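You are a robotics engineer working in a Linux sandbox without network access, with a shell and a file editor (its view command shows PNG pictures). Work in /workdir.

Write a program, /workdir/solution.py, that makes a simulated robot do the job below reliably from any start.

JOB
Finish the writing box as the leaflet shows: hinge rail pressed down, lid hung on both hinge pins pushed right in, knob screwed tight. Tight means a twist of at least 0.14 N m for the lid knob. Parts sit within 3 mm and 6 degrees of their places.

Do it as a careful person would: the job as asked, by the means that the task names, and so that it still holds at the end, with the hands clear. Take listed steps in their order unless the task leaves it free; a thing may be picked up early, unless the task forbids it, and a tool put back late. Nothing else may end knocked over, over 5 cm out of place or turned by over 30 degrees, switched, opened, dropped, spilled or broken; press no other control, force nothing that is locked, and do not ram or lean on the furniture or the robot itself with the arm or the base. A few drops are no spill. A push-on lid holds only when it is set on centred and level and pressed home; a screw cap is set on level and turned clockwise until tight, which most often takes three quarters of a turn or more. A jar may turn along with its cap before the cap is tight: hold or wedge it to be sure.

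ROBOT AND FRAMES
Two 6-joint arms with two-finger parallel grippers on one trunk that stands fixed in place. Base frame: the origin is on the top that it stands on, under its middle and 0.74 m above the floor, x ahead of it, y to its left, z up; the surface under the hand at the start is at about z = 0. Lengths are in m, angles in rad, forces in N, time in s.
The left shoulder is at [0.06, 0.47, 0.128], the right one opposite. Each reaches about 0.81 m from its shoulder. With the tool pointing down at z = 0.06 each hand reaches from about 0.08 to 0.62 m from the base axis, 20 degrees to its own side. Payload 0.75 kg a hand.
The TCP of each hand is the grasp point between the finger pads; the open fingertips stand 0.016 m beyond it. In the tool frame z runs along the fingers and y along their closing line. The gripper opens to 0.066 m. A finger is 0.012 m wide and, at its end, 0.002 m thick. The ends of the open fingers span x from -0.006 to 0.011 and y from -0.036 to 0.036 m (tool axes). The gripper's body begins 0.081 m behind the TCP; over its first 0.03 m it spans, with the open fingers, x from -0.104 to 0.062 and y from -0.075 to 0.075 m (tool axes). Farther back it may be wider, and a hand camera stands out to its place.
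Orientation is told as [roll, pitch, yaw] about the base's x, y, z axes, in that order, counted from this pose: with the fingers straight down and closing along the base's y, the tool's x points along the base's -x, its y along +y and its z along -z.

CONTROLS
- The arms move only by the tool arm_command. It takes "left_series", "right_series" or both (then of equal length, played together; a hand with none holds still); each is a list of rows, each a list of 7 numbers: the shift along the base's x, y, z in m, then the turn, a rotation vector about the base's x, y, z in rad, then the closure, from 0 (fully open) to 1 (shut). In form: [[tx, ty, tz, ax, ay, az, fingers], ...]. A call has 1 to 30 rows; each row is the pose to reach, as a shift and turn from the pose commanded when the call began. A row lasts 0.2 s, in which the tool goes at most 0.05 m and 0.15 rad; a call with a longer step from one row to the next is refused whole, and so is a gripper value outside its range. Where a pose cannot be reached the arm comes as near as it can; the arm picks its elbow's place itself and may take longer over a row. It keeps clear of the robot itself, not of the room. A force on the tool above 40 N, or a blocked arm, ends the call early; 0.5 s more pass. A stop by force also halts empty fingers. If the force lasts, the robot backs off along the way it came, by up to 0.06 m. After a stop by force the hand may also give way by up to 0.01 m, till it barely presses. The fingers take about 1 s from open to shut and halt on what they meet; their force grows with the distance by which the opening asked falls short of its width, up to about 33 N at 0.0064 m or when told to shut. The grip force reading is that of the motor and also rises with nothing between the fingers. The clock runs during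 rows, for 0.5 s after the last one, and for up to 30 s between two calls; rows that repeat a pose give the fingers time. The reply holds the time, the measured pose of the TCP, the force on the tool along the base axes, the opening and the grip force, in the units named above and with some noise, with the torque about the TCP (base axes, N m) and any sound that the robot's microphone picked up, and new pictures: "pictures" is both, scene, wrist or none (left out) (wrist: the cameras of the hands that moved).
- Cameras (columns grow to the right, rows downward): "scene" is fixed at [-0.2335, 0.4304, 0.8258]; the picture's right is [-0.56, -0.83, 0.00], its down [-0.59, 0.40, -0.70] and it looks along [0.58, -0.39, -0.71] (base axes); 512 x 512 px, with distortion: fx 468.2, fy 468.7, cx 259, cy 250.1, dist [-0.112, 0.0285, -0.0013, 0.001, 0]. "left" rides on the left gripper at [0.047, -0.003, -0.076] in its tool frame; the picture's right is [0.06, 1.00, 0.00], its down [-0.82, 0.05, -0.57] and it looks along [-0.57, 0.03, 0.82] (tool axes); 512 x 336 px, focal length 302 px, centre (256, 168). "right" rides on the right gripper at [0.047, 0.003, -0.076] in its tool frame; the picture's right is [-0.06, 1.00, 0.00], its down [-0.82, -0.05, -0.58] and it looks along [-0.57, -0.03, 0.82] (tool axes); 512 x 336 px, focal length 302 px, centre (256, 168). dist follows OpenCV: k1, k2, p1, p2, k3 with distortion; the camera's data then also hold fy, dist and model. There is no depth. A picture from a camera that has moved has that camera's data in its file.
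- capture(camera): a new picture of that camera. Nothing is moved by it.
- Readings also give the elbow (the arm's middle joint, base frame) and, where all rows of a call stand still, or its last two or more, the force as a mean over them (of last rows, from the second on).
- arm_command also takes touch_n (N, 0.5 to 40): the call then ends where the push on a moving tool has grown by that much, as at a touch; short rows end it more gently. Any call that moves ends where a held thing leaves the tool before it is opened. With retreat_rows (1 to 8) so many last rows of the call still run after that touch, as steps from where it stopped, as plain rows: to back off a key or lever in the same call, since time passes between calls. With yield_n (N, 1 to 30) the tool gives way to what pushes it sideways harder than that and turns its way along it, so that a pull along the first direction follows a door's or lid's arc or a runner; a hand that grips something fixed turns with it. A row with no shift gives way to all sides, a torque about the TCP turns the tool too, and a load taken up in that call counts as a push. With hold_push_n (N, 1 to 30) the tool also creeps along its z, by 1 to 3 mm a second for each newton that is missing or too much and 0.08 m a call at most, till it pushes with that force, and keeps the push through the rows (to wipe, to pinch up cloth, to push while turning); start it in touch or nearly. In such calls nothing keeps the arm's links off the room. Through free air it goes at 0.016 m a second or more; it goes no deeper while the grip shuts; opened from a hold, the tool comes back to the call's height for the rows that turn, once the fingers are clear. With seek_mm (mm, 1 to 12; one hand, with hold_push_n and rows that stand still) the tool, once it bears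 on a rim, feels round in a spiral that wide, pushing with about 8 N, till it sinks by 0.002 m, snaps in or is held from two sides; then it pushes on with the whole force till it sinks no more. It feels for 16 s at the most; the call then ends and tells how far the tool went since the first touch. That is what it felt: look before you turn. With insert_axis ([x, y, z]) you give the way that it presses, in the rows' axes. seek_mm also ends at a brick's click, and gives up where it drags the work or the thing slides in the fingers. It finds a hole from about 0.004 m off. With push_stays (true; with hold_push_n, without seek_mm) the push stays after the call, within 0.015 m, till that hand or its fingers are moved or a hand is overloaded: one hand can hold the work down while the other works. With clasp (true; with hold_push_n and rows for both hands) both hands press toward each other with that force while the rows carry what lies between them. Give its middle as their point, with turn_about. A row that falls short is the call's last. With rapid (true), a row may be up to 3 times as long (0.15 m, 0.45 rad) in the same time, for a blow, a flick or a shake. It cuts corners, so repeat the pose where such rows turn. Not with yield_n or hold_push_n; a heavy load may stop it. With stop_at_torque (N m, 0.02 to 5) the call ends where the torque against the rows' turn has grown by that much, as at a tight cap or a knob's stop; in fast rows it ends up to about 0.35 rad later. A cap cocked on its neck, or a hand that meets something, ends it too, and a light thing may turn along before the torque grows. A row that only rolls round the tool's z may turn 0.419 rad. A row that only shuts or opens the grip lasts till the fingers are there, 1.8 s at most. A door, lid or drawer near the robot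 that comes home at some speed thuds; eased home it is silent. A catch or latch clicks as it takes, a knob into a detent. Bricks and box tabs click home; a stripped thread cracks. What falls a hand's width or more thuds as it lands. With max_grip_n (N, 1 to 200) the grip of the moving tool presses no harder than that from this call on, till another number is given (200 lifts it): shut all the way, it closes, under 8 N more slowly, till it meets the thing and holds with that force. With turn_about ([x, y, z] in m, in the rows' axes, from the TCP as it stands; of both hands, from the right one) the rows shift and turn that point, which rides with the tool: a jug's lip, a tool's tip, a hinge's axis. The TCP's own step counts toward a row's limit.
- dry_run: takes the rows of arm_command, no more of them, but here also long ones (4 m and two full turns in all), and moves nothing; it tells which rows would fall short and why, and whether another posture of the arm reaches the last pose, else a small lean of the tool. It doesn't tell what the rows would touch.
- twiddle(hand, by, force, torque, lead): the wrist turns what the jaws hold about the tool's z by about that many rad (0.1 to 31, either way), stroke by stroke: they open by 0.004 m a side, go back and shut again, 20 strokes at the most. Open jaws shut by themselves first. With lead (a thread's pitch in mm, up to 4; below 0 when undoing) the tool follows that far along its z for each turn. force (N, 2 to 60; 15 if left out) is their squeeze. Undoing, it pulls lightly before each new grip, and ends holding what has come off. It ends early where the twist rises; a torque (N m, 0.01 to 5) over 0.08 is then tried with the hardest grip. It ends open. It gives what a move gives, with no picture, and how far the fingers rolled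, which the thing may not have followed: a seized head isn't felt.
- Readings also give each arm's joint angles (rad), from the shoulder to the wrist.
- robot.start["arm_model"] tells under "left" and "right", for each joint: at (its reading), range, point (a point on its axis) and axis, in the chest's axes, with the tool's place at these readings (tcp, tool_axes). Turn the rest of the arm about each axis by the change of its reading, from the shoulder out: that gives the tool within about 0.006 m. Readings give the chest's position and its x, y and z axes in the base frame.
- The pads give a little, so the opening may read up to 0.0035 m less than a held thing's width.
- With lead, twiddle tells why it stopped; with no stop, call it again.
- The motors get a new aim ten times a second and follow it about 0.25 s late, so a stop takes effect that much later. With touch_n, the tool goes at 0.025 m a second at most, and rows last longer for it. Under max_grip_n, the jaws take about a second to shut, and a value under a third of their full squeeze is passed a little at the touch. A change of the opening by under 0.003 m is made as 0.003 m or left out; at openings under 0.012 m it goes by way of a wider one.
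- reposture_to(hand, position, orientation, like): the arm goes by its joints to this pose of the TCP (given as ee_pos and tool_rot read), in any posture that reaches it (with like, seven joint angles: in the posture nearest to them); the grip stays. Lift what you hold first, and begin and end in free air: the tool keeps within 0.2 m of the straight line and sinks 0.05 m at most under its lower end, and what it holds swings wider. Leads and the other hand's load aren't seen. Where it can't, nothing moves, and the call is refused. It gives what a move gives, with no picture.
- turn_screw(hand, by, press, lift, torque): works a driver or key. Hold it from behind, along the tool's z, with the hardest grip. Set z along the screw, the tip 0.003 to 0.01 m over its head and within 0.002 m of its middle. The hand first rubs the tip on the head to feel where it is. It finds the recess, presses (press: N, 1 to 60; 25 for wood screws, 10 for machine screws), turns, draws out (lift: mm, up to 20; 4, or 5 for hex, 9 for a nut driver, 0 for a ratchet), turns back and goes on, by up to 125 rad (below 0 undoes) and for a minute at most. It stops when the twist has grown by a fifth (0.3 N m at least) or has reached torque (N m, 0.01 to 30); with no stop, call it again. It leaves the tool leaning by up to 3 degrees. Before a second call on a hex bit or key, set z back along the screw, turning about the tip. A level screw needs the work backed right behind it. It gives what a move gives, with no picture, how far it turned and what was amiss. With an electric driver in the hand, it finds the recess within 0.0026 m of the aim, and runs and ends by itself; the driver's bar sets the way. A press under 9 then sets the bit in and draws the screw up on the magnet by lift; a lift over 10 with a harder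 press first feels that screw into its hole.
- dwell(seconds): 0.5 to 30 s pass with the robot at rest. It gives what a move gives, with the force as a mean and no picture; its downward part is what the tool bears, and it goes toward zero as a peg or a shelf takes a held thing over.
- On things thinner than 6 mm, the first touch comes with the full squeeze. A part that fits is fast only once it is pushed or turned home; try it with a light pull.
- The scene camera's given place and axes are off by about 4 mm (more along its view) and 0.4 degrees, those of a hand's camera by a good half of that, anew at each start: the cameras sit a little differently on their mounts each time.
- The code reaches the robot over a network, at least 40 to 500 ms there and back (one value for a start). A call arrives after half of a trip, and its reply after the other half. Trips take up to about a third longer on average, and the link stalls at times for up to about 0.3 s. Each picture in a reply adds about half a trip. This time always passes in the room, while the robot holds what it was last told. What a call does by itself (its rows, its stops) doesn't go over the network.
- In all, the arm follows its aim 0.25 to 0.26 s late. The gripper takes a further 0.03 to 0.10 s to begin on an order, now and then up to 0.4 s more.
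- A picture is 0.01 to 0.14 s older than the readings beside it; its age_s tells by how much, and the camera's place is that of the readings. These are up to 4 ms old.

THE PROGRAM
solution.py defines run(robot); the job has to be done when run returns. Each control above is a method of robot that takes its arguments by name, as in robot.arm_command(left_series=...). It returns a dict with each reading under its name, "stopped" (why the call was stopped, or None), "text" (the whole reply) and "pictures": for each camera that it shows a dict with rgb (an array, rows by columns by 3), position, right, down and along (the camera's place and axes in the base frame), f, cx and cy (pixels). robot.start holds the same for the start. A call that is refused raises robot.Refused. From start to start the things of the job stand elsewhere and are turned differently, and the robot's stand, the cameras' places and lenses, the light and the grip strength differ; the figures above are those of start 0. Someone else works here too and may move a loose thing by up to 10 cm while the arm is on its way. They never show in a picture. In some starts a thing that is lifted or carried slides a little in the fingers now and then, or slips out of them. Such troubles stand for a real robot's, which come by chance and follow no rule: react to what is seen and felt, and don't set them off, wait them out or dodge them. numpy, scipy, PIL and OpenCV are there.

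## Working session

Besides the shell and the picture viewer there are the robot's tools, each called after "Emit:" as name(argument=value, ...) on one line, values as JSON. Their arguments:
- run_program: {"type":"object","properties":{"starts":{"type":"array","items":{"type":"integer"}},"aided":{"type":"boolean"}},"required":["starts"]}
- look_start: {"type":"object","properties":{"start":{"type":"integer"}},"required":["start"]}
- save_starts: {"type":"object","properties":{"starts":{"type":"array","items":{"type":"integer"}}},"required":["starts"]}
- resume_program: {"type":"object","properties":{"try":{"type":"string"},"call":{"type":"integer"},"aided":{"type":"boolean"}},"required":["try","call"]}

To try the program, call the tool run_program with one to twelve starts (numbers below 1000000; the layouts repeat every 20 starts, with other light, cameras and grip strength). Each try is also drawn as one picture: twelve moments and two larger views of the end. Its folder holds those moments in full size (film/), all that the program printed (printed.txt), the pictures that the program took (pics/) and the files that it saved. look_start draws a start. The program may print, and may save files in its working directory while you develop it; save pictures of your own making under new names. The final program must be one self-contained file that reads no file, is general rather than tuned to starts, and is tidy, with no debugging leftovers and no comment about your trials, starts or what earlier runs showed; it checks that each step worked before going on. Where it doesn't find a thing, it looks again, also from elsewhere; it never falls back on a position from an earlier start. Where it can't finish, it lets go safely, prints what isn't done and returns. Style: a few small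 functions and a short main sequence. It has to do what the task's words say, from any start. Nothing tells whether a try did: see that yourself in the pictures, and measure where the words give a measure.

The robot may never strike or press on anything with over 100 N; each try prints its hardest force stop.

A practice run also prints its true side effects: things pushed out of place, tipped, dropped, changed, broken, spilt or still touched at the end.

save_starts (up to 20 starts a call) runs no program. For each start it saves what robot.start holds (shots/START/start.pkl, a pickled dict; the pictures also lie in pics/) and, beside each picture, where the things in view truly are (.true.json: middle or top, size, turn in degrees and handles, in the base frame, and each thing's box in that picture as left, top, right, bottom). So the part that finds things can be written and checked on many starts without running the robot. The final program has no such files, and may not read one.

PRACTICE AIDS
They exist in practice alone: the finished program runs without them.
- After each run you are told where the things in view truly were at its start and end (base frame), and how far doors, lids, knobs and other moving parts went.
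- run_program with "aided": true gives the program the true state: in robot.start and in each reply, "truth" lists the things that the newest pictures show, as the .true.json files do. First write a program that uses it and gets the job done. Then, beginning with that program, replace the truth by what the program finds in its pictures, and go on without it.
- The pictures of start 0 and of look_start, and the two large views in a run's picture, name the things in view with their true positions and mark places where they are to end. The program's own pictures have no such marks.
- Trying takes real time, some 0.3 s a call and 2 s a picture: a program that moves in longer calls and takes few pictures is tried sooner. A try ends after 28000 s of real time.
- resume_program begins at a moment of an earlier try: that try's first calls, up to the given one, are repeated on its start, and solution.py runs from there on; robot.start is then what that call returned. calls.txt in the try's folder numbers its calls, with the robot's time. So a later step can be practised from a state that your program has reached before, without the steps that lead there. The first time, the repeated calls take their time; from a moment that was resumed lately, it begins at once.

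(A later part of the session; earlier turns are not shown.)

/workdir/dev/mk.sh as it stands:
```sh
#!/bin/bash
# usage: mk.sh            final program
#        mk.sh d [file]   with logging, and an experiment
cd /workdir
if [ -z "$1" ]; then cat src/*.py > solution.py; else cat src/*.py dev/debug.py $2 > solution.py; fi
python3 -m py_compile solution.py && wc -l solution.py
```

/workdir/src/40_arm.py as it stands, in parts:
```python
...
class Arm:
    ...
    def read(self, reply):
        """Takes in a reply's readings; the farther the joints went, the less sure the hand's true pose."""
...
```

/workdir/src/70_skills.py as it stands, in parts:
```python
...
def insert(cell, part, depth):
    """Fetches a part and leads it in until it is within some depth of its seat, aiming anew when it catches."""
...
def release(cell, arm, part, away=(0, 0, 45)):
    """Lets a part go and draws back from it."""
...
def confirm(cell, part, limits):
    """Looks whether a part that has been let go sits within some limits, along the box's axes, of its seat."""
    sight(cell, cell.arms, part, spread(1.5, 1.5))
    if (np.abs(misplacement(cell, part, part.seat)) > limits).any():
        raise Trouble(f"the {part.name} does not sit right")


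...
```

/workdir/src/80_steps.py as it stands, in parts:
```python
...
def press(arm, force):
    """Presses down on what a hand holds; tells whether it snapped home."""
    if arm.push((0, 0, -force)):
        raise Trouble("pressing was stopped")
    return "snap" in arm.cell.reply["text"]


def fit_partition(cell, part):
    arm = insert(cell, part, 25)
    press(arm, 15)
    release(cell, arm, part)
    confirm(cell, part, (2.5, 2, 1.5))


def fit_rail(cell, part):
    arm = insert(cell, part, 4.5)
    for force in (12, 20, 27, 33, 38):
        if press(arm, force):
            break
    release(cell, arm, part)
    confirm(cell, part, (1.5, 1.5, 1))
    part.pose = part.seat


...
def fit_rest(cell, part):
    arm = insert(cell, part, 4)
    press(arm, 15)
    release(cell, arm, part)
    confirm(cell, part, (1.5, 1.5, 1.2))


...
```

```bash
cd /workdir && sed -n '250,500p' runs/026_start6/log.txt | cut -c1-200 | grep -v '^      \(left\|right\) moved' 
```

```text
  look 52 call 297 t 2.2 box [ 0.24 -0.58  0.07]
      right pin moved [ 0.44  0.26 -0.26 -0.99  0.29  1.7 ] at [ -18.87  -12.74  104.34    0.68   -3.55 -178.68] est-true [-1.  -0.1  0.8] yaw -161.0 tilt 86
align left right pin 0.8
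  look 53 call 305 t 1.5 box [ 0.15 -0.57  0.14]
      right pin moved [-0.03 -0.09 -0.01  0.83 -0.07 -0.41] at [-22.48 -11.03  83.54   0.22   6.5  179.57] est-true [-1.2 -0.4  0.5] yaw -160.0 tilt 85
  look 54 call 312 t 1.5 box [ 0.16 -0.5   0.09]
      right pin moved [ 0.02  0.29 -0.23 -0.34 -0.14 -0.11] at [-22.12 -13.21  83.42   0.1    4.73 179.71] est-true [-0.8 -0.5  0.7] yaw -163.0 tilt 86
  look 55 call 318 t 1.4 box [ 0.18 -0.52  0.11]
      right pin moved [-0.04  0.13 -0.12 -0.07 -0.13  0.04] at [ -21.28  -12.11   82.5    -0.17   -5.17 -179.89] est-true [-1.1 -0.4  0.7] yaw -161.0 tilt 86
  align -> [ 0.49 -0.11 -0.39  0.51 -0.11 -0.4 ]
release left right pin
  look 56 call 325 t 1.4 box [ 0.25 -0.58 -0.01]
      right pin moved [ 0.1  -0.81 -0.31 -1.49  0.71  1.28] at [ -21.92  -10.7    78.84    1.03   -3.17 -178.73] est-true [-1.  -0.   0.4] yaw -165.0 tilt 87
choose_grasp right right pin
  choose_grasp -> [1]
take right right pin
  look 57 call 329 t 1.0 box [ 0.39 -1.   -0.11]
      right pin moved [-0.19 -0.84 -0.41  0.29  0.31 -2.1 ] at [-21.74  -9.87  78.4   -1.58   3.61 179.1 ] est-true [-0.   0.4 -0.1] yaw -165.0 tilt 87
  look 58 call 332 t 0.8 box [ 0.64 -0.81 -0.04]
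      right pin moved [-0.04 -0.32 -0.47 -0.13  0.43  0.11] at [-21.69  -9.57  77.92  -2.25   3.42 179.21] est-true [ 0.2  0.9 -0.6] yaw -165.0 tilt 87
  take -> opening 8.6 F [2.54 3.32 1.13] off [ 0.11 -0.37  0.34 -0.22 -0.05  0.27]
carry right right pin
watch left
  look 59 call 341 t 2.2 box [ 0.28 -0.74 -0.13]
      right pin moved [0.05 1.08 1.14 0.58 0.45 0.24] at [ -20.04 -150.37  106.02    0.52   -1.7  -179.25] est-true [-0.2 -0.8  0.8] yaw -172.0 tilt 88
align right right pin 0.6
  look 60 call 346 t 1.5 box [ 0.12 -0.79 -0.04]
      right pin moved [ 0.17  0.04  0.32 -0.13  0.07  0.17] at [ -21.52 -146.58   79.4     0.38    0.5  -179.61] est-true [-0.6 -1.1  0.6] yaw -178.0 tilt 90
  align -> [-0.06  0.12  0.18  0.14  0.12  0.02]
feed right right pin
  look 61 call 359 t 2.1 box [ 0.38 -0.67 -0.16]
      right pin moved [ 0.13 -0.45 -0.75 -0.08 -0.03  0.94] at [ -21.96  -94.52   79.1    -0.05    0.4  -179.48] est-true [ 0.1  0.1 -0.7] yaw 176.0 tilt 91
  feed -> -0.2 [-0.61  0.18 -0.18 -0.35  0.18 -0.31] F [-3.1 -3.2 -2.2]
release right right pin
  look 62 call 365 t 1.4 box [ 0.42 -0.48  0.01]
      right pin moved [-0.11  0.76 -0.1   0.03  0.    0.04] at [ -22.18  -94.06   79.18    0.15    0.86 -179.32] est-true [-0.9 -0.3  0.5] yaw 180.0 tilt 90
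checkpoint fit_knob_knob call 365
========= fit_knob knob clock 571.6
choose_grasp left knob
  choose_grasp -> [0]
take left knob
  look 63 call 369 t 1.1 box [ 0.61 -0.58  0.16]
      knob moved [-0.06  0.27  0.1   0.1   0.17 -1.64] at [-23.52 184.77  14.83  -0.18   0.43  15.43] est-true [-0.3  0.1  0.2] yaw 45.0 tilt 0
  look 64 call 372 t 1.0 box [ 0.8  -0.65  0.31]
      knob moved [-0.14  0.24  0.08  0.54 -0.04 -0.19] at [-23.42 185.09  14.92   0.37   0.46  15.09] est-true [-0.5  0.2  0.2] yaw 45.0 tilt 0
  take -> opening 24.299999999999997 F [-0.02 -0.23 -0.45] off [-0.31 -0.52  0.07 -0.09  0.02 -0.2 ]
carry left knob
watch right
  look 65 call 380 t 2.5 box [ 0.8  -0.18  0.19]
      knob moved [-0.24 -0.12 -0.82  0.63 -0.24 -0.53] at [-69.77  -1.8   98.78   0.76  -0.36  -0.48] est-true [ 0.  -0.4  0. ] yaw 30.0 tilt 1
align left knob 0.5
  look 66 call 388 t 1.6 box [ 0.7  -0.13  0.2 ]
      knob moved [-0.02 -0.01 -0.08  0.13  0.2  -0.16] at [-71.05   0.49  88.2    0.11   0.04  -0.15] est-true [-0.3  0.  -0.6] yaw 30.0 tilt 1
  align -> [0.15 0.49 0.2  0.17 0.45 0.2 ]
feed left knob
  look 67 call 395 t 1.8 box [ 0.56 -0.08  0.22]
      knob moved [-0.14  0.4   0.01  1.29  0.48  0.02] at [-71.73   0.9   76.77   0.99   0.35   0.11] est-true [-0.   0.3  0. ] yaw 31.0 tilt 0
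  feed -> 2.8 [-0.53  0.9   2.77 -0.38  0.49  2.77] F [-1.3  1.6 -0.9]
release left knob
screw knob
  look 68 call 404 t 1.2 box [-0.04  0.13  0.31]
      knob moved [ 1.22  0.42 -2.89  0.04  0.25 -0.  ] at [-71.78   1.14  76.2    1.11   0.69   0.1 ] est-true [-0.6 -0.4 -0.6] yaw 30.0 tilt 0
   TEXT call 414 fingers rolled: 12.217
   TEXT call 414 strokes: 5
  look 69 call 420 t 1.3 box [-0.33 -0.63  0.3 ]
      knob moved [-0.15 -0.4  -1.55  0.06 -0.04 -0.01] at [-71.95   0.77  74.65   1.17   0.65   0.09] est-true [-0.1  0.4 -1.1] yaw 53.0 tilt 0
   TEXT call 425 fingers rolled: 12.566
   TEXT call 425 strokes: 7
  look 70 call 429 t 1.4 box [-0.35 -0.87  0.3 ]
      knob moved [ 0.1   0.01 -1.73  0.   -0.03  0.01] at [-71.86   0.82  72.92   1.17   0.62   0.1 ] est-true [-0.   0.3 -0.8] yaw 14.0 tilt 0
   TEXT call 435 fingers rolled: 0.471
   TEXT call 435 strokes: 2
   TEXT call 435 stopped: the twist at the wrist rose to the torque asked for
watch left
confirm knob
  look 71 call 443 t 2.2 box [ 0.12 -0.82  0.39]
      knob moved [-0.13  0.14  0.26  0.52  0.97  0.09] at [-71.99   0.95  73.19   1.69   1.58   0.19] est-true [-0.5  0.2 -0.6] yaw -24.0 tilt 0
checkpoint fit_rest_pen_rest call 443
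========= fit_rest pen rest clock 867.4
choose_grasp left pen rest
  choose_grasp -> [0]
take left pen rest
  look 72 call 447 t 1.1 box [ 0.07 -0.3   0.2 ]
      pen rest moved [ 0.21  0.2   0.35 -0.19 -0.29  0.17] at [ 91.16 302.5   22.95  -0.24  -0.32  -0.02] est-true [ 0.2  0.5 -0.1] yaw -90.0 tilt 0
  look 73 call 450 t 0.8 box [-0.07 -0.31  0.11]
      pen rest moved [ 0.01  0.41  0.09  0.11  0.21 -0.04] at [ 90.82 303.07  23.05  -0.12  -0.11   0.03] est-true [ 0.2  0.9 -0.1] yaw -90.0 tilt 0
  take -> opening 18.8 F [ 1.26 -0.06  0.1 ] off [ 0.21  0.35  0.22 -0.07 -0.14  0.01]
carry left pen rest
watch right
  look 74 call 462 t 2.2 box [ 0.19 -0.16  0.17]
      pen rest moved [ 0.15 -1.52 -1.21 -0.07  0.27  0.02] at [  6.83   2.05 105.67   0.67   0.9   -0.43] est-true [0.2 0.7 0.4] yaw -90.0 tilt 1
align left pen rest 0.45
  look 75 call 471 t 1.5 box [ 0.43 -0.3   0.1 ]
      pen rest moved [ 0.16 -0.1  -0.09  0.13 -0.47  0.2 ] at [ 1.28  1.31 83.4   0.13 -0.46  0.44] est-true [0.7 0.9 0.1] yaw -89.0 tilt 1
  look 76 call 480 t 1.5 box [ 0.36 -0.37  0.1 ]
      pen rest moved [-0.02 -0.06  0.08  0.17  0.11  0.05] at [ 2.25 -0.39 84.78  0.08  0.14 -0.14] est-true [0.7 1.2 0.5] yaw -90.0 tilt 0
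  look 77 call 495 t 1.6 box [ 0.53 -0.49  0.1 ]
      pen rest moved [ 0.02  0.12 -0.06 -0.21 -0.23  0.11] at [ 1.59  0.34 82.7  -0.09 -0.28  0.16] est-true [ 1.1  0.8 -0.6] yaw -90.0 tilt 1
  align -> [ 0.06  0.34 -1.26 -0.09  0.34 -1.33]
feed left pen rest
  look 78 call 501 t 1.8 box [ 0.6  -0.64 -0.01]
      pen rest moved [-0.02  0.12  0.05  0.28  0.04  0.04] at [ 2.13  0.52 77.93 -0.26 -0.27  0.02] est-true [ 0.8  0.8 -0.4] yaw -90.0 tilt 1
  feed -> 4.1 [0.54 0.52 4.05 0.52 0.52 3.82] F [-3.2  2.9  2.6]
align left pen rest 0.45
  look 79 call 517 t 1.7 box [ 0.65 -0.66  0.02]
      pen rest moved [ 0.07 -0.16  0.1   0.35 -0.13  0.09] at [ 1.16 -0.22 83.78  0.49  0.   -0.12] est-true [0.9 1.  0.5] yaw -90.0 tilt 0
  align -> [-0.49 -0.22 -0.44 -0.38 -0.22  0.01]
feed left pen rest
  look 80 call 523 t 1.9 box [ 0.76 -0.79 -0.09]
      pen rest moved [-0.02  0.32 -0.04  0.43  0.04  0.08] at [ 1.96  0.66 77.92 -0.18 -0.24  0.29] est-true [ 0.8  0.8 -0.4] yaw -90.0 tilt 0
  feed -> 4.0 [0.49 0.66 4.   0.22 0.66 3.84] F [0.4 0.5 5.8]
align left pen rest 0.45
  look 81 call 540 t 1.5 box [ 0.76 -0.82 -0.1 ]
      pen rest moved [ 0.02 -0.16 -0.23 -0.12  0.03  0.08] at [ 2.61 -0.64 83.88 -0.22  0.29  0.12] est-true [ 0.5  0.5 -0.4] yaw -90.0 tilt 0
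  look 82 call 547 t 1.8 box [ 0.83 -0.77 -0.07]
      pen rest moved [ 0.01  0.03  0.04  0.03 -0.14 -0.01] at [ 1.32  0.02 83.33 -0.03 -0.35  0.08] est-true [1.2 1.2 0. ] yaw -90.0 tilt 1
  align -> [-0.24  0.02 -0.65 -0.32  0.02 -0.68]
feed left pen rest
  look 83 call 553 t 1.8 box [ 1.08 -0.8  -0.19]
      pen rest moved [-0.02  0.22  0.16  0.52  0.01 -0.01] at [ 2.48  0.11 78.42 -0.17 -0.4   0.22] est-true [0.6 1.2 0.1] yaw -90.0 tilt 1
  feed -> 4.5 [0.98 0.11 4.5  0.78 0.11 4.34] F [ 1.1 -0.3  8.8]
align left pen rest 0.45
  look 84 call 570 t 1.7 box [ 1.09 -0.69 -0.14]
      pen rest moved [ 0.07 -0.1  -0.08 -0.1  -0.18  0.06] at [ 1.44 -1.87 84.24 -0.29 -0.06 -0.06] est-true [ 0.6  1.4 -0.1] yaw -90.0 tilt 0
  look 85 call 576 t 1.6 box [ 1.05 -0.71 -0.22]
      pen rest moved [0.01 0.   0.03 0.06 0.08 0.04] at [ 2.08 -0.51 85.19  0.1   0.12  0.21] est-true [ 1.2  1.7 -0.1] yaw -90.0 tilt 0
  look 86 call 591 t 1.5 box [ 1.11 -0.79 -0.27]
      pen rest moved [-0.03  0.02 -0.04  0.01 -0.06 -0.09] at [ 0.72 -0.01 82.64 -0.02 -0.08 -0.25] est-true [ 0.9  1.1 -0.7] yaw -90.0 tilt 0
  look 87 call 602 t 1.5 box [ 1.05 -0.81 -0.21]
      pen rest moved [ 0.02 -0.03 -0.02 -0.08 -0.04  0.05] at [ 1.69 -0.63 84.41 -0.27 -0.1  -0.07] est-true [0.8 0.5 0.1] yaw -90.0 tilt 0
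  align -> [ 0.05 -0.63  0.53  0.12 -0.63  0.28]
feed left pen rest
  look 88 call 608 t 1.9 box [ 1.01 -0.78 -0.28]
      pen rest moved [-0.02  0.2   0.1   0.62  0.04 -0.02] at [ 1.94 -0.71 79.32 -0.15 -0.45 -0.11] est-true [ 1.   0.4 -0. ] yaw -90.0 tilt 1
  feed -> 5.4 [ 0.29 -0.71  5.39  0.39 -0.71  5.25] F [-4.2  6.3  3.2]
align left pen rest 0.45
  look 89 call 615 t 1.8 box [ 1.09 -0.76 -0.23]
      pen rest moved [ 0.06 -0.11 -0.12 -0.1  -0.14  0.07] at [ 1.51 -0.22 83.74 -0.12 -0.08  0.12] est-true [ 0.7  0.9 -0.6] yaw -90.0 tilt 0
  align -> [-0.04 -0.22 -0.2  -0.15 -0.22 -0.32]
feed left pen rest
  look 90 call 621 t 1.8 box [ 0.97 -0.81 -0.19]
      pen rest moved [-0.08  0.24  0.19  0.57  0.22 -0.04] at [ 2.36  0.2  78.36 -0.05 -0.33  0.17] est-true [0.4 0.3 0. ] yaw -90.0 tilt 1
  feed -> 4.4 [0.83 0.2  4.38 0.68 0.2  4.34] F [ 1.9 -1.9  4.4]
TROUBLE call 623 the pen rest does not go in
watch right
  look 91 call 630 t 1.6 box [ 0.9  -0.46 -0.06]
      pen rest moved [ 0.03 -0.07 -0.05 -0.15 -0.14  0.02] at [ 1.53  0.1  84.99 -0.23 -0.1   0.27] est-true [ 0.5  1.6 -0.3] yaw -90.0 tilt 0
align left pen rest 0.45
  look 92 call 645 t 1.7 box [ 0.88 -0.33 -0.05]
      pen rest moved [ 0.01  0.06  0.05  0.14  0.1  -0.02] at [ 0.82  0.53 82.44  0.18  0.17  0.01] est-true [0.8 1.  0.1] yaw -90.0 tilt 0
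  look 93 call 656 t 1.6 box [ 0.89 -0.41 -0.05]
      pen rest moved [-0.03  0.01  0.09 -0.1   0.02  0.01] at [ 1.97 -0.12 84.79 -0.11 -0.02  0.03] est-true [ 0.9  1.4 -0.6] yaw -90.0 tilt 0
  align -> [ 0.38 -0.12  0.84  0.35 -0.12  0.74]
feed left pen rest
  look 94 call 661 t 1.8 box [ 0.86 -0.41 -0.07]
      pen rest moved [ 0.01 -0.05 -0.26  0.57  0.04  0.04] at [ 3.62 -2.76 79.81 -0.39 -0.59  0.16] est-true [ 0.5  0.8 -0.5] yaw -90.0 tilt 1
  feed -> 6.0 [ 2.09 -2.76  5.99  1.95 -2.76  5.64] F [ 3.4 -5.   6.1]
align left pen rest 0.45
  look 95 call 669 t 1.6 box [ 0.84 -0.3   0.01]
      pen rest moved [ 0.03  0.11  0.1   0.13 -0.15 -0.01] at [ 1.36  0.13 84.39  0.15 -0.05 -0.03] est-true [0.3 1.7 0.1] yaw -90.0 tilt 0
  align -> [-0.25  0.13  0.32 -0.22  0.13  0.46]
feed left pen rest
  look 96 call 674 t 1.5 box [ 0.8  -0.34 -0.06]
      pen rest moved [-0.02  0.03 -0.06  0.33  0.    0.02] at [ 3.61 -0.17 79.57 -0.32 -0.32 -0.2 ] est-true [0.5 1.4 0.2] yaw -90.0 tilt 0
  feed -> 5.7 [ 1.92 -0.17  5.71  2.1  -0.17  5.42] F [-1.7  0.6  0.4]
align left pen rest 0.45
  look 97 call 684 t 1.6 box [ 0.78 -0.33 -0.06]
      pen rest moved [ 0.02  0.05  0.03  0.06 -0.05 -0.02] at [ 1.65 -0.05 83.5  -0.01 -0.02  0.09] est-true [0.5 1.5 0.2] yaw -90.0 tilt 0
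```

```bash
cd /workdir && cat runs/026_start7/log.txt | cut -c1-200 | grep -v '^      \(left\|right\) moved' | head -90; ls runs/026_start7 | grep -v pkl; cat runs/026_start7/calls.txt | sed -n '25,50p' | cut -c1-250
```

```text
  look 1 call 3 t 1.4 box [-0.06 -0.11 -0.03]
  look 2 call 9 t 0.9 box [-0.08 -0.1   0.04]
  look 3 call 10 t 1.2 box [-0.23 -0.04  0.06]
  look 4 call 16 t 0.8 box [-0.42  0.03  0.15]
board [370.63   7.85   0.     0.     0.    -0.27] [370.  10.   0.]
search lid
  look 5 call 17 t 0.7 box [-0.48  0.06  0.17]
  recognise 6 lid right q 0.77 [ -50.41 -366.44   12.38   15.74   14.    -79.55] est-true [ 0.1  0.2 -0.7] yaw -171.0 tilt 19
  look 7 call 19 t 1.0 box [-0.45  0.28  0.18]
  recognise 8 lid right q 0.07 [ -68.05 -327.51   40.01   -3.39   -9.03 -136.57] est-true [22.9 28.3  8.1] yaw -171.0 tilt 19
  look 9 call 21 t 0.8 box [-0.35  0.76  0.16]
  recognise 10 lid right q 0.47 [ -48.39 -374.12   23.16   13.28    9.64  -80.04] est-true [ 2.  -6.3  6.7] yaw -171.0 tilt 19
  look 11 call 23 t 1.0 box [-0.06 -0.06  0.09]
  recognise 12 lid left q 0.00
  recognise 13 lid scene q 0.81 [ -51.28 -368.9    17.67   13.49   12.7   -79.34] est-true [-1.  -1.7  2.9] yaw -171.0 tilt 19
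  look 14 call 26 t 0.7 box [-0.13  0.21  0.04]
  recognise 15 lid right q 0.55 [ -51.54 -366.17   13.69   15.08   12.06  -79.95] est-true [-1.   1.  -0.7] yaw -171.0 tilt 19
search knob
  look 16 call 28 t 0.7 box [-0.12 -0.24 -0.01]
  recognise 17 knob left q 0.65 [-78.84 224.94  39.93   5.39 179.55  -0.61] est-true [ 2.2 -0.1  0.9] yaw -144.0 tilt 0
  look 18 call 30 t 0.8 box [-0.29 -0.23  0.05]
  recognise 19 knob left q 0.63 [-81.11 224.94  14.87   0.09   0.71   2.22] est-true [ 0.  -0.1 -0.1] yaw -144.0 tilt 0
checkpoint fit_partition_partition call 30
========= fit_partition partition clock 52.9
choose_grasp left partition
  choose_grasp -> [0]
take left partition
  look 20 call 32 t 0.9 box [-0.29 -0.23  0.05]
      partition moved [-0.19  0.09  0.28 -0.09 -0.16  0.  ] at [-64.63 290.37  18.29  -0.08  -0.16  -0.05] est-true [-0.2  0.1  0.3] yaw -90.0 tilt 0
  look 21 call 35 t 0.6 box [-0.29 -0.23  0.05]
      partition moved [ 0.04 -0.03 -0.04 -0.06  0.16  0.03] at [-64.59 290.34  18.25  -0.14  -0.    -0.02] est-true [-0.2  0.1  0.2] yaw -90.0 tilt 0
  take -> opening 4.8999999999999995 F [ 0.26 -0.63 -0.25] off [-0.35  0.61  0.55 -0.03  0.18  0.07]
carry left partition
   TEXT call 39 stopped in row 13 (left hand): the held thing left the tool; the commanded pose is now the measured one
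TROUBLE call 39 the left arm stopped: stopped in row 13 (left hand): the held thing left the tool; the commanded pose is now the measured one
search partition
  look 22 call 47 t 1.1 box [ 0.31 -0.87 -0.14]
  recognise 23 partition left q 0.88 [ -63.43  115.59   17.58    7.8  -122.89 -125.82] est-true [ 0.2 -0.6  0.1] yaw -144.0 tilt 90
  look 24 call 49 t 0.9 box [ 0.33 -0.93 -0.13]
  recognise 25 partition left q 0.84 [-66.85 157.94  17.6   89.23   5.01   4.15] est-true [ 1.3  0.  -0.2] yaw -144.0 tilt 90
choose_grasp left partition
  choose_grasp -> []
TROUBLE call 49 the partition lies so that it cannot be taken
search partition
  look 26 call 53 t 0.8 box [ 0.43 -0.98 -0.11]
  recognise 27 partition left q 0.88 [ -63.4   115.46   17.41    7.84 -122.69 -125.96] est-true [ 0.2 -0.7 -0.1] yaw -144.0 tilt 90
  look 28 call 55 t 1.0 box [ 0.29 -0.82 -0.11]
  recognise 29 partition left q 0.79 [-67.41 157.53  17.08  89.07   4.88   5.73] est-true [ 1.1 -0.3 -0.6] yaw -144.0 tilt 90
choose_grasp left partition
  choose_grasp -> []
TROUBLE call 55 the partition lies so that it cannot be taken
search partition
  look 30 call 59 t 1.0 box [ 0.36 -1.04 -0.16]
  recognise 31 partition left q 0.88 [ -63.35  115.41   17.34    7.74 -122.69 -125.97] est-true [ 0.3 -0.7 -0.1] yaw -144.0 tilt 90
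  look 32 call 61 t 0.8 box [ 0.3  -0.91 -0.09]
  recognise 33 partition left q 0.89 [-66.57 157.79  17.41  89.28   4.84   3.91] est-true [ 1.5 -0.1 -0.4] yaw -144.0 tilt 90
choose_grasp left partition
  choose_grasp -> []
TROUBLE call 61 the partition lies so that it cannot be taken
search partition
  look 34 call 65 t 0.9 box [ 0.38 -0.94 -0.13]
  recognise 35 partition left q 0.88 [-67.95 157.02  17.95  91.47   4.16   5.77] est-true [ 0.4 -0.8 -0.6] yaw -144.0 tilt 90
  look 36 call 67 t 1.0 box [ 0.24 -0.77 -0.14]
  recognise 37 partition left q 0.84 [ -63.56  116.74   18.63    6.58 -124.65 -123.65] est-true [0.2 0.6 0.5] yaw -144.0 tilt 90
choose_grasp left partition
  choose_grasp -> []
TROUBLE call 67 the partition lies so that it cannot be taken
search partition
  look 38 call 71 t 1.1 box [ 0.44 -1.11 -0.16]
  recognise 39 partition left q 0.89 [ -63.38  115.42   17.43    7.81 -122.77 -125.93] est-true [ 0.3 -0.7 -0.1] yaw -144.0 tilt 90
  look 40 call 73 t 0.8 box [ 0.32 -0.79 -0.13]
  recognise 41 partition left q 0.88 [ -62.51  116.13   17.97    5.32 -124.98 -123.3 ] est-true [ 1.5  0.  -0.3] yaw -144.0 tilt 90
choose_grasp left partition
  choose_grasp -> []
clear_away
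calls.txt
film
film.png
log.txt
pics
printed.txt
solution.py
25 43.3 s arm_command
26 43.5 s capture
27 48.6 s arm_command
28 48.8 s capture
29 52.9 s arm_command
30 53.1 s capture
31 57.0 s arm_command
32 57.1 s capture
33 59.4 s arm_command
34 61.3 s arm_command
35 61.4 s capture
36 63.5 s arm_command
37 65.2 s arm_command
38 67.3 s arm_command
39 70.7 s arm_command
40 71.7 s arm_command
41 73.0 s arm_command
42 74.4 s arm_command
43 76.1 s arm_command
44 77.9 s arm_command
45 78.8 s arm_command
46 82.2 s arm_command
47 82.4 s capture
48 86.7 s arm_command
49 86.8 s capture
50 89.1 s arm_command
```

View /workdir/start0/pics/000_scene.png

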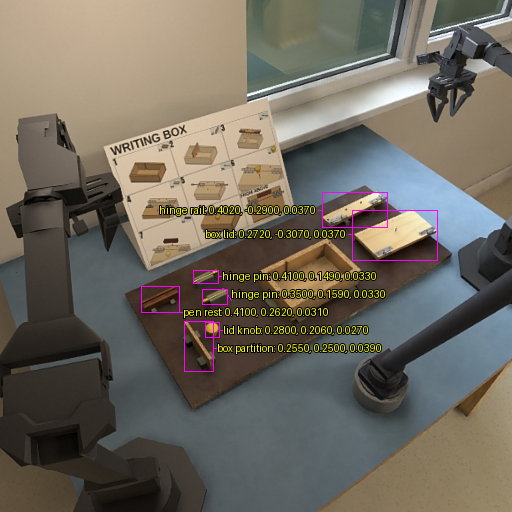

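```bash
cd /workdir && sed -n '500,600p' runs/026_start6/log.txt | cut -c1-200 ; cat runs/026_start6/printed.txt; ls runs/026_start6/film
```

```text
      pen rest moved [ 0.02  0.05  0.03  0.06 -0.05 -0.02] at [ 1.65 -0.05 83.5  -0.01 -0.02  0.09] est-true [0.5 1.5 0.2] yaw -90.0 tilt 0
  align -> [ 0.09 -0.05 -0.5   0.01 -0.05 -0.51]
feed left pen rest
  look 98 call 690 t 1.8 box [ 0.8  -0.43 -0.17]
      left moved [-0.11 -0.1  -0.3   0.03 -0.18 -0.12] board:107/115 hinge rail:77/91 lid:34/37 right pin:11/11 knob:33/56 pen rest:211/264
      right moved [-0.02 -0.2  -0.21  0.05 -0.03  0.01] board:159/173 box:109/128 hinge rail:117/147 lid:238/308 left pin:12/12 right pin:24/25 knob:31/35 pen rest:96/115
      pen rest moved [-0.07  0.18  0.1   0.5   0.25 -0.1 ] at [ 1.46  0.87 77.31  0.24 -0.31 -0.04] est-true [ 0.3  1.3 -0. ] yaw -90.0 tilt 1
  feed -> 3.4 [-0.16  0.87  3.2  -0.12  0.87  3.42] F [-1.4  3.6 -0.1]
press left 15
  press -> False [ 3.71 -5.6  13.98]
release left pen rest
confirm pen rest
  look 99 call 697 t 1.5 box [ 0.29 -0.28  0.01]
      left moved [-0.29 -1.4   0.35 -0.01  0.18 -0.08] board:324/349 hinge rail:127/171 lid:135/150 right pin:15/16 knob:61/78 pen rest:102/105
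      right moved [-0.08 -0.13  0.34 -0.03  0.   -0.04] board:196/215 box:110/126 hinge rail:121/149 lid:256/306 left pin:12/12 right pin:22/23 knob:29/34 pen rest:90/107
      pen rest moved [ 0.17 -0.36  0.15 -0.62 -0.24 -0.33] at [ 1.88  0.99 73.94 -0.26 -0.64 -0.27] est-true [ 0.2  0.6 -0.4] yaw -90.0 tilt 0
checkpoint check_pin_left_pin call 697
========= check_pin left pin clock 1238.0
watch right
  look 100 call 704 t 2.2 box [ 0.08 -0.57  0.08]
      left moved [-3.34  3.41 -3.69  0.16 -0.3   0.19] board:231/293 box:237/294 hinge rail:152/195 lid:143/198 left pin:24/24 right pin:5/6 knob:34/57 pen rest:81/103
      right moved [-2.78  2.28 -6.22 -0.1   0.36  0.38] board:386/448 box:50/50 hinge rail:177/192 lid:250/313 left pin:12/12 right pin:0/1 knob:41/53 pen rest:119/124
      left pin moved [ 0.2   1.02 -0.17  0.07  0.02 -0.05] at [-21.31  95.71  79.13   0.29  -0.29   0.53] est-true [-0.1 -0.3  0.3] yaw 180.0 tilt 90
drive_pin left pin 4
  look 101 call 706 t 0.8 box [ 0.2  -0.59  0.09]
      left moved [ 0.15 -0.12  0.02 -0.03  0.04  0.01] board:234/292 box:241/301 hinge rail:136/176 lid:133/182 left pin:27/28 right pin:4/5 knob:40/62 pen rest:79/103
      left pin moved [-0.03  0.45  0.04  0.07 -0.01  0.07] at [-21.35  96.15  79.17   0.36  -0.3    0.6 ] est-true [0.  0.1 0.4] yaw 180.0 tilt 90
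  look 102 call 719 t 1.5 box [ 0.34 -1.19 -0.02]
      left moved [-0.07 -0.06  0.02  0.05 -0.03 -0.01] board:241/299 box:239/294 hinge rail:148/191 lid:136/182 left pin:25/26 right pin:4/5 knob:37/60 pen rest:82/104
      right moved [ 0.42 -0.18  0.2   0.06  0.04  0.06] board:362/418 box:34/34 hinge rail:169/182 lid:257/310 left pin:16/17 knob:40/52 pen rest:136/140
      left pin moved [ 0.02 -0.88 -0.09 -0.05 -0.01 -0.03] at [-21.32  95.28  79.07   0.3   -0.31   0.57] est-true [0.3 0.7 0.3] yaw 180.0 tilt 90
checkpoint check_pin_right_pin call 719
========= check_pin right pin clock 1277.8
watch left
  look 103 call 725 t 2.2 box [ 0.23 -1.14 -0.17]
      left moved [ 0.24  0.82 -0.78  0.11 -0.2  -0.62] board:259/312 hinge rail:163/205 lid:272/339 left pin:2/2 right pin:14/14 knob:33/55 pen rest:145/160
      right moved [ 3.79 -4.25  1.02  0.18 -0.23  0.31] board:292/343 box:294/332 hinge rail:159/193 lid:150/201 left pin:3/4 right pin:17/18 knob:37/44 pen rest:109/119
      right pin moved [-0.13  0.03 -0.19  0.04 -0.01 -0.03] at [ -22.05  -94.09   78.98    0.14    0.81 -179.35] est-true [-0.1  0.   0.2] yaw 179.0 tilt 90
clear_away
trouble: the pen rest does not go in
00_0s.png
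01_45s.png
02_95s.png
03_134s.png
04_188s.png
05_261s.png
06_403s.png
07_557s.png
08_721s.png
09_909s.png
10_1120s.png
11_1304s.png
```

View /workdir/runs/026_start6/film.png

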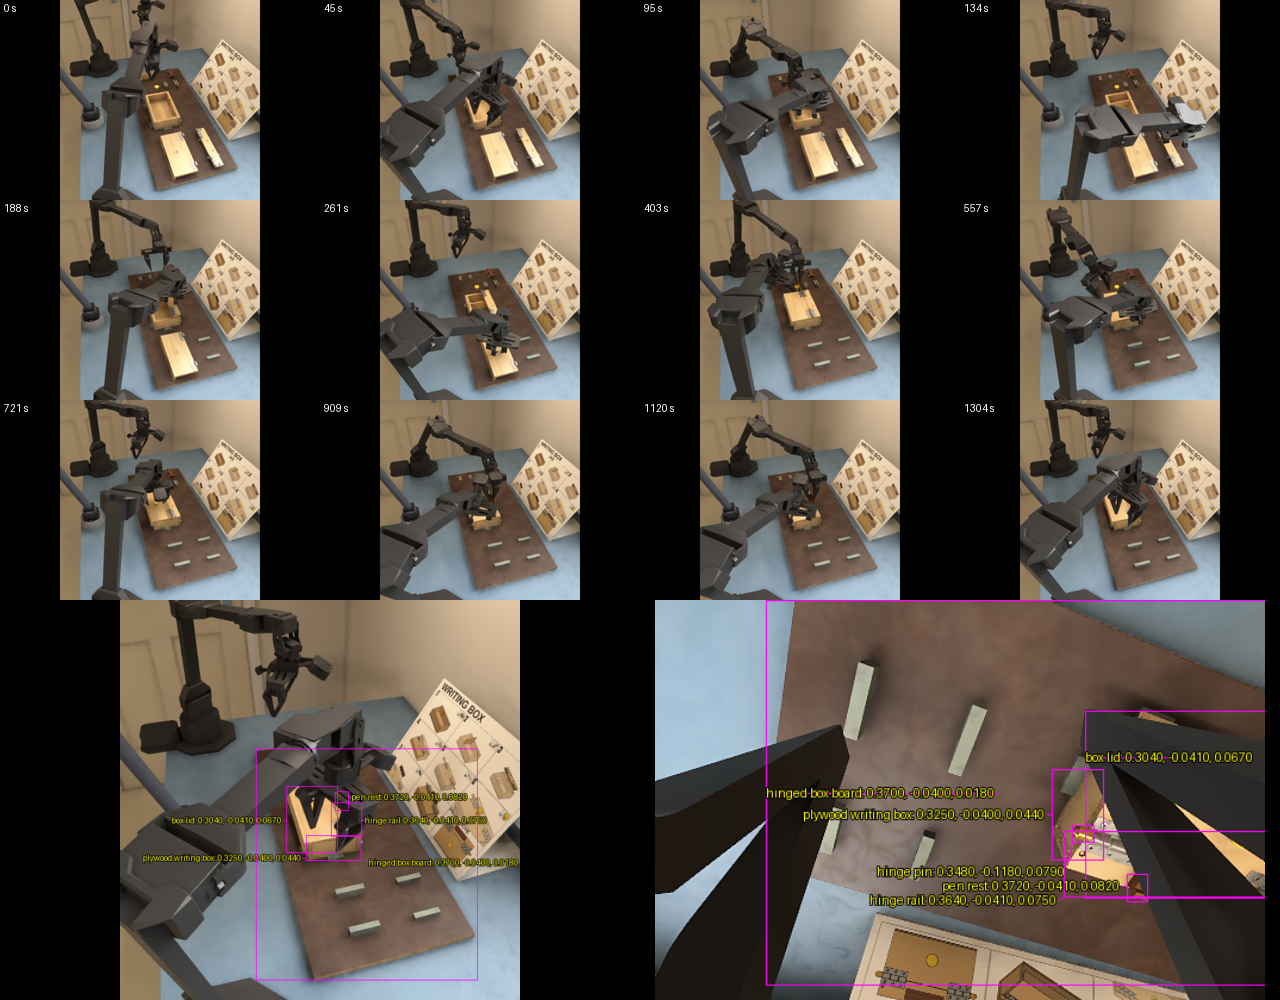

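```bash
cd /workdir && for r in runs/026_start6 runs/026_start7; do ls -l --time-style=full-iso $r/L001.pkl $r/log.txt $r/film.png $r/solution.py; done; ls runs | tr '\n' ' '; grep -l "left the tool" runs/*/log.txt runs/*/printed.txt 2>/dev/null; cat dev/fake.py
```

```text
-rw-r--r-- 1 agent agent   81141 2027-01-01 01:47:15.668038490 +0000 runs/026_start6/L001.pkl
-rw-r--r-- 1 agent agent 1151314 1970-01-01 00:00:00.000000000 +0000 runs/026_start6/film.png
-rw-r--r-- 1 agent agent   48735 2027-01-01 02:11:08.021684320 +0000 runs/026_start6/log.txt
-rw-r--r-- 1 agent agent   74030 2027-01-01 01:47:05.847820465 +0000 runs/026_start6/solution.py
-rw-r--r-- 1 agent agent   87481 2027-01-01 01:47:16.425343448 +0000 runs/026_start7/L001.pkl
-rw-r--r-- 1 agent agent 1061705 1970-01-01 00:00:00.000000000 +0000 runs/026_start7/film.png
-rw-r--r-- 1 agent agent    7609 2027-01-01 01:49:00.788656015 +0000 runs/026_start7/log.txt
-rw-r--r-- 1 agent agent   74030 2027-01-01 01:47:05.691559955 +0000 runs/026_start7/solution.py
002_start18 003_start0 004_start9 005_start1 005_start11 005_start18 005_start5 006_start1 007_start1 008_start1 009_start1 010_start1 011_start1 012_start1 013_start1 014_start1 015_start1 016_start1 017_start1 018_start1 019_start1 020_start1 021_start1 022_start1 023_start1 024_start1 025_start1 026_start6 026_start7 runs/015_start1/log.txt
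runs/026_start7/log.txt
runs/015_start1/printed.txt
runs/026_start7/printed.txt
import sys; sys.path.insert(0,'/workdir/dev')
exec(open('/workdir/dev/lib.py').read())
exec(open('/workdir/src/90_main.py').read())
import inspect
class Robot:
    class Refused(Exception): pass
    def __init__(s,n):
        s.start=pickle.load(open(f'/workdir/shots/{n}/start.pkl','rb')); s.state={k:v for k,v in s.start.items() if k.startswith(('left_','right_'))}
        s.cmd={h:reading(s.start,h) for h in ('left','right')}; s.worst={}; s.calls=0
    def note(s,what,value):
        st=[f for f in inspect.stack(0)]; names=[f.function for f in st if f.function not in ('note','arm_command','call','send','glide','go','travel','<module>','run','persist','<genexpr>','trial')]
        key=(what,'<'.join(names[:1]+names[-1:]))
        if value<s.worst.get(key,1e9): s.worst[key]=value
    def arm_command(s,**kw):
        cell=s.cell; s.calls+=1
        for arm in cell.arms:
            rows=kw.get(arm.side+'_series')
            if not rows: continue
            j=arm.joints; other=cell.arm(-arm.sign)
            for i,r in enumerate(rows):
                T=moved(s.cmd[arm.side],np.array(r[:6])*(1000,1000,1000,1,1,1)); j=arm.inverse(T,j)
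                m=np.minimum(j-arm.limits[:,0],arm.limits[:,1]-j)-[0,0,0.35,0,0,0]
                if m.min()<0.05: s.note(f'{arm.side} joint {m.argmin()}',m.min())
                if i%2==0 and len(rows)>6:
                    keep=arm.hand.pose; arm.hand.pose=T
                    g=arm.hand.gap(other.hand)
                    if g<29: s.note('hands',g)
                    held=[p for p in cell.parts if p.parent is arm.hand]
                    for th in cell.things()+[cell.leaflet]:
                        if th in held: continue
                        g=min(p.gap(th) for p in (arm.hand,*arm.fingers))
                        if g<4: s.note(f'{arm.side}-{th.name}',g)
                        g=min([p.gap(th) for p in held]+[99])
                        if g<8 and i>6 and i<len(rows)-4: s.note(f'{held[0].name}-{th.name}',g)
                    arm.hand.pose=keep
            s.cmd[arm.side]=T
            s.state[arm.side+'_ee_pos']=T[:3,3]/1000; s.state[arm.side+'_tool_rot']=Rotation.from_matrix((T@DOWN)[:3,:3]).as_euler('xyz')
            s.state[arm.side+'_joint angles']=np.insert(j,2,0)
            o=(1-rows[-1][6])*66
            near=[p for p in cell.parts if p.parent and min(np.linalg.norm(apply(p.world(),p.shape.corners)-T[:3,3],axis=1))<42 and (p.parent is arm.hand or getattr(s,'wants',None) is p)]
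            s.state[arm.side+'_opening']=max([o]+[p.width-1 for p in near])/1000
        return dict(s.state,stopped=None,text='snap')
    def twiddle(s,**kw): return dict(s.state,stopped='twist',text='')
def trial(n):
    global Cell,recognise,find_board,calibrate_camera,take,recover,release
    r=Robot(n)
    T={t['name']:t for t in json.load(open(glob.glob(f'/workdir/shots/{n}/pics/*scene*.true.json')[0]))['things']}
    o=np.array(T["box partition"]["centre"]) * 1000 - [-65, 290, 39]
    def rec(cell,v,part):
        part.parent=cell.board; part.cov=spread(1,1)
        if part is cell.lid:
            t=T['box lid']; part.pose=shift(*(np.array(t['centre'])*1000-o))@spin('z',t['yaw']+90)@spin('y',-t['tilt'])@shift(45,0,-1.7)
        else: part.pose=shift(*(np.array(T['lid knob']['centre'])*1000-o-[0,0,12]))
        return 1
    def fb(cell,v): r.cell=cell; cell.board.pose=shift(*o); return True
    recognise,find_board,calibrate_camera=rec,fb,lambda arm:None
    def look(self,arms,parts=(),rounds=3):
        self.views=[None]; r.looks=getattr(r,'looks',0)+1
        for p in parts:
            if p.parent in [a.hand for a in self.arms] and np.abs(misplacement(self,p,p.seat)).max()<8: p.pose=inv(p.parent.pose)@self.box.world()@p.seat
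            if p.parent is self.box and engaged(self,p): p.pose=p.seat if p not in self.pins or not getattr(p,'first',True) else shift(y=3*p.side)@p.seat; p.first=False
        return {(0,b):np.array([50,50]) for b in self.things()}
    Cell.look=look
    def tk(cell,arm,part,grasp):
        r.wants=part; k=[i for i,g in enumerate(part.grasps) if g is grasp]
        print('   ',part.name,arm.side,k,'joints',arm.solve(part.world()@grasp),'room %.1f'%min(room(cell,arm,part.world()@grasp,part.width+s,part) for s in (0,SLACK)),'seat %.1f'%min(room(cell,arm,cell.box.world()@part.seat@grasp,part.width+s,part) for s in (0,SLACK))) if VERB else 0
        _take(cell,arm,part,grasp); r.wants=None
    take=tk
    def rc(cell):
        if sys.exc_info()[1]: print('   TROUBLE',sys.exc_info()[1])
        _recover(cell)
    recover=rc
    def rl(cell,arm,part,*a):
        if engaged(cell,part): part.pose=inv(arm.hand.pose)@cell.box.world()@part.seat
        _release(cell,arm,part,*a)
    Arm.learn=lambda *a:None
    init=Arm.__init__
    def ini(self,*a): init(self,*a); self.drag[:]=0
    Arm.__init__=ini; Arm.push=lambda self,*a:self.send([self.aim])
    t0=time.time(); print('start',n,o); run(r); Arm.__init__=init
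    print('   calls',r.calls,'looks',r.looks,'t %.0f'%(time.time()-t0))
    for k,v in r.worst.items():
        if VERB or 'joint' in k[0] or k[0]=='hands' or not k[1].startswith(('take','drive','feed','release','screw','align')) or 'leaflet' in k[0]: print('     ',k,round(v,2))
_take,_recover,_release=take,recover,release
VERB='-v' in sys.argv
for n in sys.argv[1:]:
    if n!='-v': trial(int(n))
```

```bash
cd /workdir && python3 - <<'E'
import re
p='src/80_steps.py'; s=open(p).read()
s=s.replace('''    press(arm, 15)
    release(cell, arm, part)
    confirm(cell, part, (2.5, 2, 1.5))''','''    press(arm, 15)
    confirm(cell, part, (3.5, 3.5, 4))
    release(cell, arm, part)
    confirm(cell, part, (2.5, 2, 1.5))''')
s=s.replace('''    arm = insert(cell, part, 4.5)
    for force in (12, 20, 27, 33, 38):
        if press(arm, force):
            break
''','''    arm = insert(cell, part, 5.5)
    if not any(press(arm, force) for force in (12, 20, 27, 33, 38)):
        confirm(cell, part, (2, 2, 0.8))
''')
s=s.replace('''    arm = insert(cell, part, 4)
    press(arm, 15)
''','''    arm = insert(cell, part, 5.3)
    press(arm, 15)
    confirm(cell, part, (2, 2, 2))
''')
open(p,'w').write(s)
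p='src/70_skills.py'; s=open(p).read()
s=s.replace("Looks whether a part that has been let go sits within","Looks whether a part sits within")
open(p,'w').write(s)
E
dev/mk.sh d
```

```text
1491 solution.py
```

Emit:
run_program(starts=[0,2,5,9,18,19], aided=true)

```text
start 0: the program ran to its end; ended at 1192 s after 515 calls; force stops 0; side effects: none; picture: runs/027_start0/film.png
truly, at the start (base frame, m): box partition middle [0.255, 0.25, 0.039], turned -90.0 degrees; box lid middle [0.272, -0.307, 0.037], turned 86.0 degrees; pen rest middle [0.41, 0.262, 0.031], turned -90.0 degrees; hinge pin middle [0.35, 0.159, 0.033], turned 0.0 degrees; hinge pin middle [0.41, 0.149, 0.033], turned 180.0 degrees; hinge rail middle [0.402, -0.29, 0.037], turned -90.0 degrees; lid knob middle [0.28, 0.206, 0.027], turned -20.0 degrees
truly, at the end (base frame, m): box lid middle [0.254, -0.04, 0.067], turned -91.0 degrees; pen rest middle [0.41, 0.262, 0.031], turned -90.0 degrees; hinge pin middle [0.299, 0.036, 0.079], turned 0.0 degrees; hinge pin middle [0.41, 0.149, 0.033], turned 180.0 degrees; hinge rail middle [0.315, -0.041, 0.075], turned -90.0 degrees; lid knob middle [0.28, 0.206, 0.027], turned -20.0 degrees; plywood writing box middle [0.275, -0.04, 0.044], turned -90.0 degrees; hinged box board middle [0.32, -0.04, 0.018], turned -90.0 degrees; writing box leaflet middle [0.612, 0.032, 0.133], turned -92.0 degrees
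trouble: the lid is not where it was
trouble: the left pin does not go right in
trouble: the fingers missed the left pin
trouble: the left pin is nowhere to be seen
trouble: the left pin is nowhere to be seen
trouble: the left pin is nowhere to be seen
Stopped because the left pin is nowhere to be seen. Not done: left pin, right pin, knob, pen rest

start 2: the program ran to its end; ended at 1313 s after 586 calls; force stops 0; side effects: none; picture: runs/027_start2/film.png
truly, at the start (base frame, m): box partition middle [0.255, 0.25, 0.039], turned -90.0 degrees; box lid middle [0.24, -0.354, 0.035], turned 41.0 degrees; pen rest middle [0.41, 0.262, 0.031], turned -90.0 degrees; hinge pin middle [0.35, 0.159, 0.033], turned 0.0 degrees; hinge pin middle [0.41, 0.149, 0.033], turned 180.0 degrees; hinge rail middle [0.402, -0.29, 0.037], turned -90.0 degrees; lid knob middle [0.286, 0.11, 0.027], turned 60.0 degrees; plywood writing box middle [0.275, -0.04, 0.044], turned -90.0 degrees; hinged box board middle [0.32, -0.04, 0.018], turned -90.0 degrees; writing box leaflet middle [0.598, -0.043, 0.133], turned -89.0 degrees
truly, at the end (base frame, m): box partition middle [0.276, -0.009, 0.042], turned -90.0 degrees; box lid middle [0.236, -0.356, 0.034], turned 43.0 degrees; pen rest middle [0.41, 0.262, 0.031], turned -90.0 degrees; hinge pin middle [0.351, 0.159, 0.033], turned 0.0 degrees; hinge pin middle [0.411, 0.149, 0.033], turned 180.0 degrees; hinge rail middle [0.403, -0.29, 0.037], turned -90.0 degrees; lid knob middle [0.286, 0.11, 0.027], turned 60.0 degrees; plywood writing box middle [0.276, -0.039, 0.044], turned -90.0 degrees; hinged box board middle [0.32, -0.04, 0.018], turned -90.0 degrees; writing box leaflet middle [0.598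, -0.043, 0.133], turned -89.0 degrees
trouble: the partition is not where it was
trouble: the partition is nowhere to be seen
trouble: the partition is nowhere to be seen
trouble: the partition is nowhere to be seen
trouble: the partition is nowhere to be seen
Stopped because the partition is nowhere to be seen. Not done: partition, hinge rail, lid, left pin, right pin, knob, pen rest

start 5: the program ran to its end; ended at 1272 s after 667 calls; force stops 0; side effects: none; picture: runs/027_start5/film.png
truly, at the start (base frame, m): box partition middle [0.205, 0.3, 0.039], turned -90.0 degrees; box lid middle [0.224, -0.24, 0.037], turned -90.0 degrees; pen rest middle [0.36, 0.312, 0.031], turned -90.0 degrees; hinge pin middle [0.3, 0.209, 0.033], turned 0.0 degrees; hinge pin middle [0.36, 0.199, 0.033], turned 180.0 degrees; hinge rail middle [0.352, -0.24, 0.037], turned -90.0 degrees; lid knob middle [0.195, 0.133, 0.027], turned -90.0 degrees
truly, at the end (base frame, m): box lid middle [0.204, 0.011, 0.067], turned -90.0 degrees; pen rest middle [0.36, 0.312, 0.031], turned -90.0 degrees; hinge pin middle [0.249, 0.088, 0.079], turned 0.0 degrees; hinge pin middle [0.249, -0.066, 0.079], turned 180.0 degrees; hinge rail middle [0.265, 0.011, 0.075], turned -90.0 degrees; lid knob middle [0.195, 0.133, 0.027], turned -90.0 degrees; plywood writing box middle [0.226, 0.011, 0.044], turned -90.0 degrees; hinged box board middle [0.27, 0.01, 0.018], turned -90.0 degrees; writing box leaflet middle [0.548, -0.027, 0.133], turned -90.0 degrees
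trouble: the right pin does not go right in
trouble: the fingers missed the right pin
trouble: the right pin is nowhere to be seen
trouble: the right pin is nowhere to be seen
trouble: the right pin is nowhere to be seen
Stopped because the right pin is nowhere to be seen. Not done: right pin, knob, pen rest, left pin

start 9: the program ran to its end; ended at 399 s after 187 calls; force stops 0; side effects: none; picture: runs/027_start9/film.png
truly, at the start (base frame, m): box partition middle [0.305, 0.35, 0.039], turned -90.0 degrees; box lid middle [0.324, -0.19, 0.037], turned -90.0 degrees; pen rest middle [0.46, 0.362, 0.031], turned -90.0 degrees; hinge pin middle [0.4, 0.259, 0.033], turned 0.0 degrees; hinge pin middle [0.46, 0.249, 0.033], turned 180.0 degrees; hinge rail middle [0.452, -0.19, 0.037], turned -90.0 degrees; lid knob middle [0.314, 0.216, 0.027], turned -21.0 degrees; plywood writing box middle [0.325, 0.06, 0.044], turned -90.0 degrees; hinged box board middle [0.37, 0.06, 0.018], turned -90.0 degrees
truly, at the end (base frame, m): box partition middle [0.323, 0.087, 0.024], turned -55.0 degrees; box lid middle [0.324, -0.19, 0.037], turned -90.0 degrees; pen rest middle [0.46, 0.362, 0.031], turned -90.0 degrees; hinge pin middle [0.4, 0.259, 0.033], turned 0.0 degrees; hinge pin middle [0.46, 0.249, 0.033], turned 180.0 degrees; hinge rail middle [0.452, -0.19, 0.037], turned -90.0 degrees; lid knob middle [0.314, 0.216, 0.027], turned -21.0 degrees; plywood writing box middle [0.325, 0.059, 0.044], turned -90.0 degrees; hinged box board middle [0.37, 0.06, 0.018], turned -90.0 degrees; writing box leaflet middle [0.66, 0.001, 0.133], turned -86.0 degrees
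trouble: the left arm stopped: stopped in row 12 (left hand): the held thing left the tool; the commanded pose is now the measured one
trouble: the partition lies so that it cannot be taken
trouble: the partition lies so that it cannot be taken
trouble: the partition lies so that it cannot be taken
trouble: the partition lies so that it cannot be taken
Stopped because the partition lies so that it cannot be taken. Not done: partition, hinge rail, lid, left pin, right pin, knob, pen rest

start 18: the program ran to its end; ended at 1130 s after 581 calls; force stops 0; side effects: none; picture: runs/027_start18/film.png
truly, at the start (base frame, m): box partition middle [0.305, 0.3, 0.039], turned -90.0 degrees; box lid middle [0.312, -0.226, 0.03], turned -174.0 degrees; pen rest middle [0.46, 0.312, 0.031], turned -90.0 degrees; hinge pin middle [0.4, 0.209, 0.033], turned 0.0 degrees; hinge pin middle [0.46, 0.199, 0.033], turned 180.0 degrees; hinge rail middle [0.452, -0.24, 0.037], turned -90.0 degrees; lid knob middle [0.359, 0.223, 0.027], turned -11.0 degrees
truly, at the end (base frame, m): box lid middle [0.304, 0.009, 0.067], turned -90.0 degrees; pen rest middle [0.46, 0.312, 0.031], turned -90.0 degrees; hinge pin middle [0.46, 0.199, 0.033], turned 180.0 degrees; hinge rail middle [0.365, 0.009, 0.075], turned -90.0 degrees; lid knob middle [0.359, 0.223, 0.027], turned -11.0 degrees; plywood writing box middle [0.326, 0.009, 0.044], turned -90.0 degrees; hinged box board middle [0.37, 0.01, 0.018], turned -90.0 degrees; writing box leaflet middle [0.659, 0.037, 0.133], turned -94.0 degrees
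trouble: the lid does not sit right
trouble: the left pin does not go right in
trouble: the fingers missed the left pin
trouble: the left pin is nowhere to be seen
trouble: the left pin is nowhere to be seen
trouble: the left pin is nowhere to be seen
Stopped because the left pin is nowhere to be seen. Not done: left pin, right pin, knob, pen rest

start 19: the program ran to its end; ended at 1227 s after 525 calls; force stops 0; side effects: none; picture: runs/027_start19/film.png
truly, at the start (base frame, m): box partition middle [0.305, 0.3, 0.039], turned -90.0 degrees; box lid middle [0.351, -0.281, 0.037], turned 93.0 degrees; pen rest middle [0.46, 0.312, 0.031], turned -90.0 degrees; hinge pin middle [0.4, 0.209, 0.033], turned 0.0 degrees; hinge pin middle [0.46, 0.199, 0.033], turned 180.0 degrees; hinge rail middle [0.452, -0.24, 0.037], turned -90.0 degrees; lid knob middle [0.331, 0.255, 0.027], turned 174.0 degrees
truly, at the end (base frame, m): box lid middle [0.304, 0.011, 0.067], turned -90.0 degrees; pen rest middle [0.372, 0.01, 0.082], turned -90.0 degrees; hinge pin middle [0.349, -0.066, 0.079], turned 180.0 degrees; hinge rail middle [0.365, 0.011, 0.075], turned -90.0 degrees; lid knob middle [0.299, 0.011, 0.086], turned 163.0 degrees; plywood writing box middle [0.325, 0.011, 0.044], turned -90.0 degrees; hinged box board middle [0.37, 0.01, 0.018], turned -90.0 degrees; writing box leaflet middle [0.648, 0.083, 0.133], turned -89.0 degrees
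trouble: the fingers missed the lid
```

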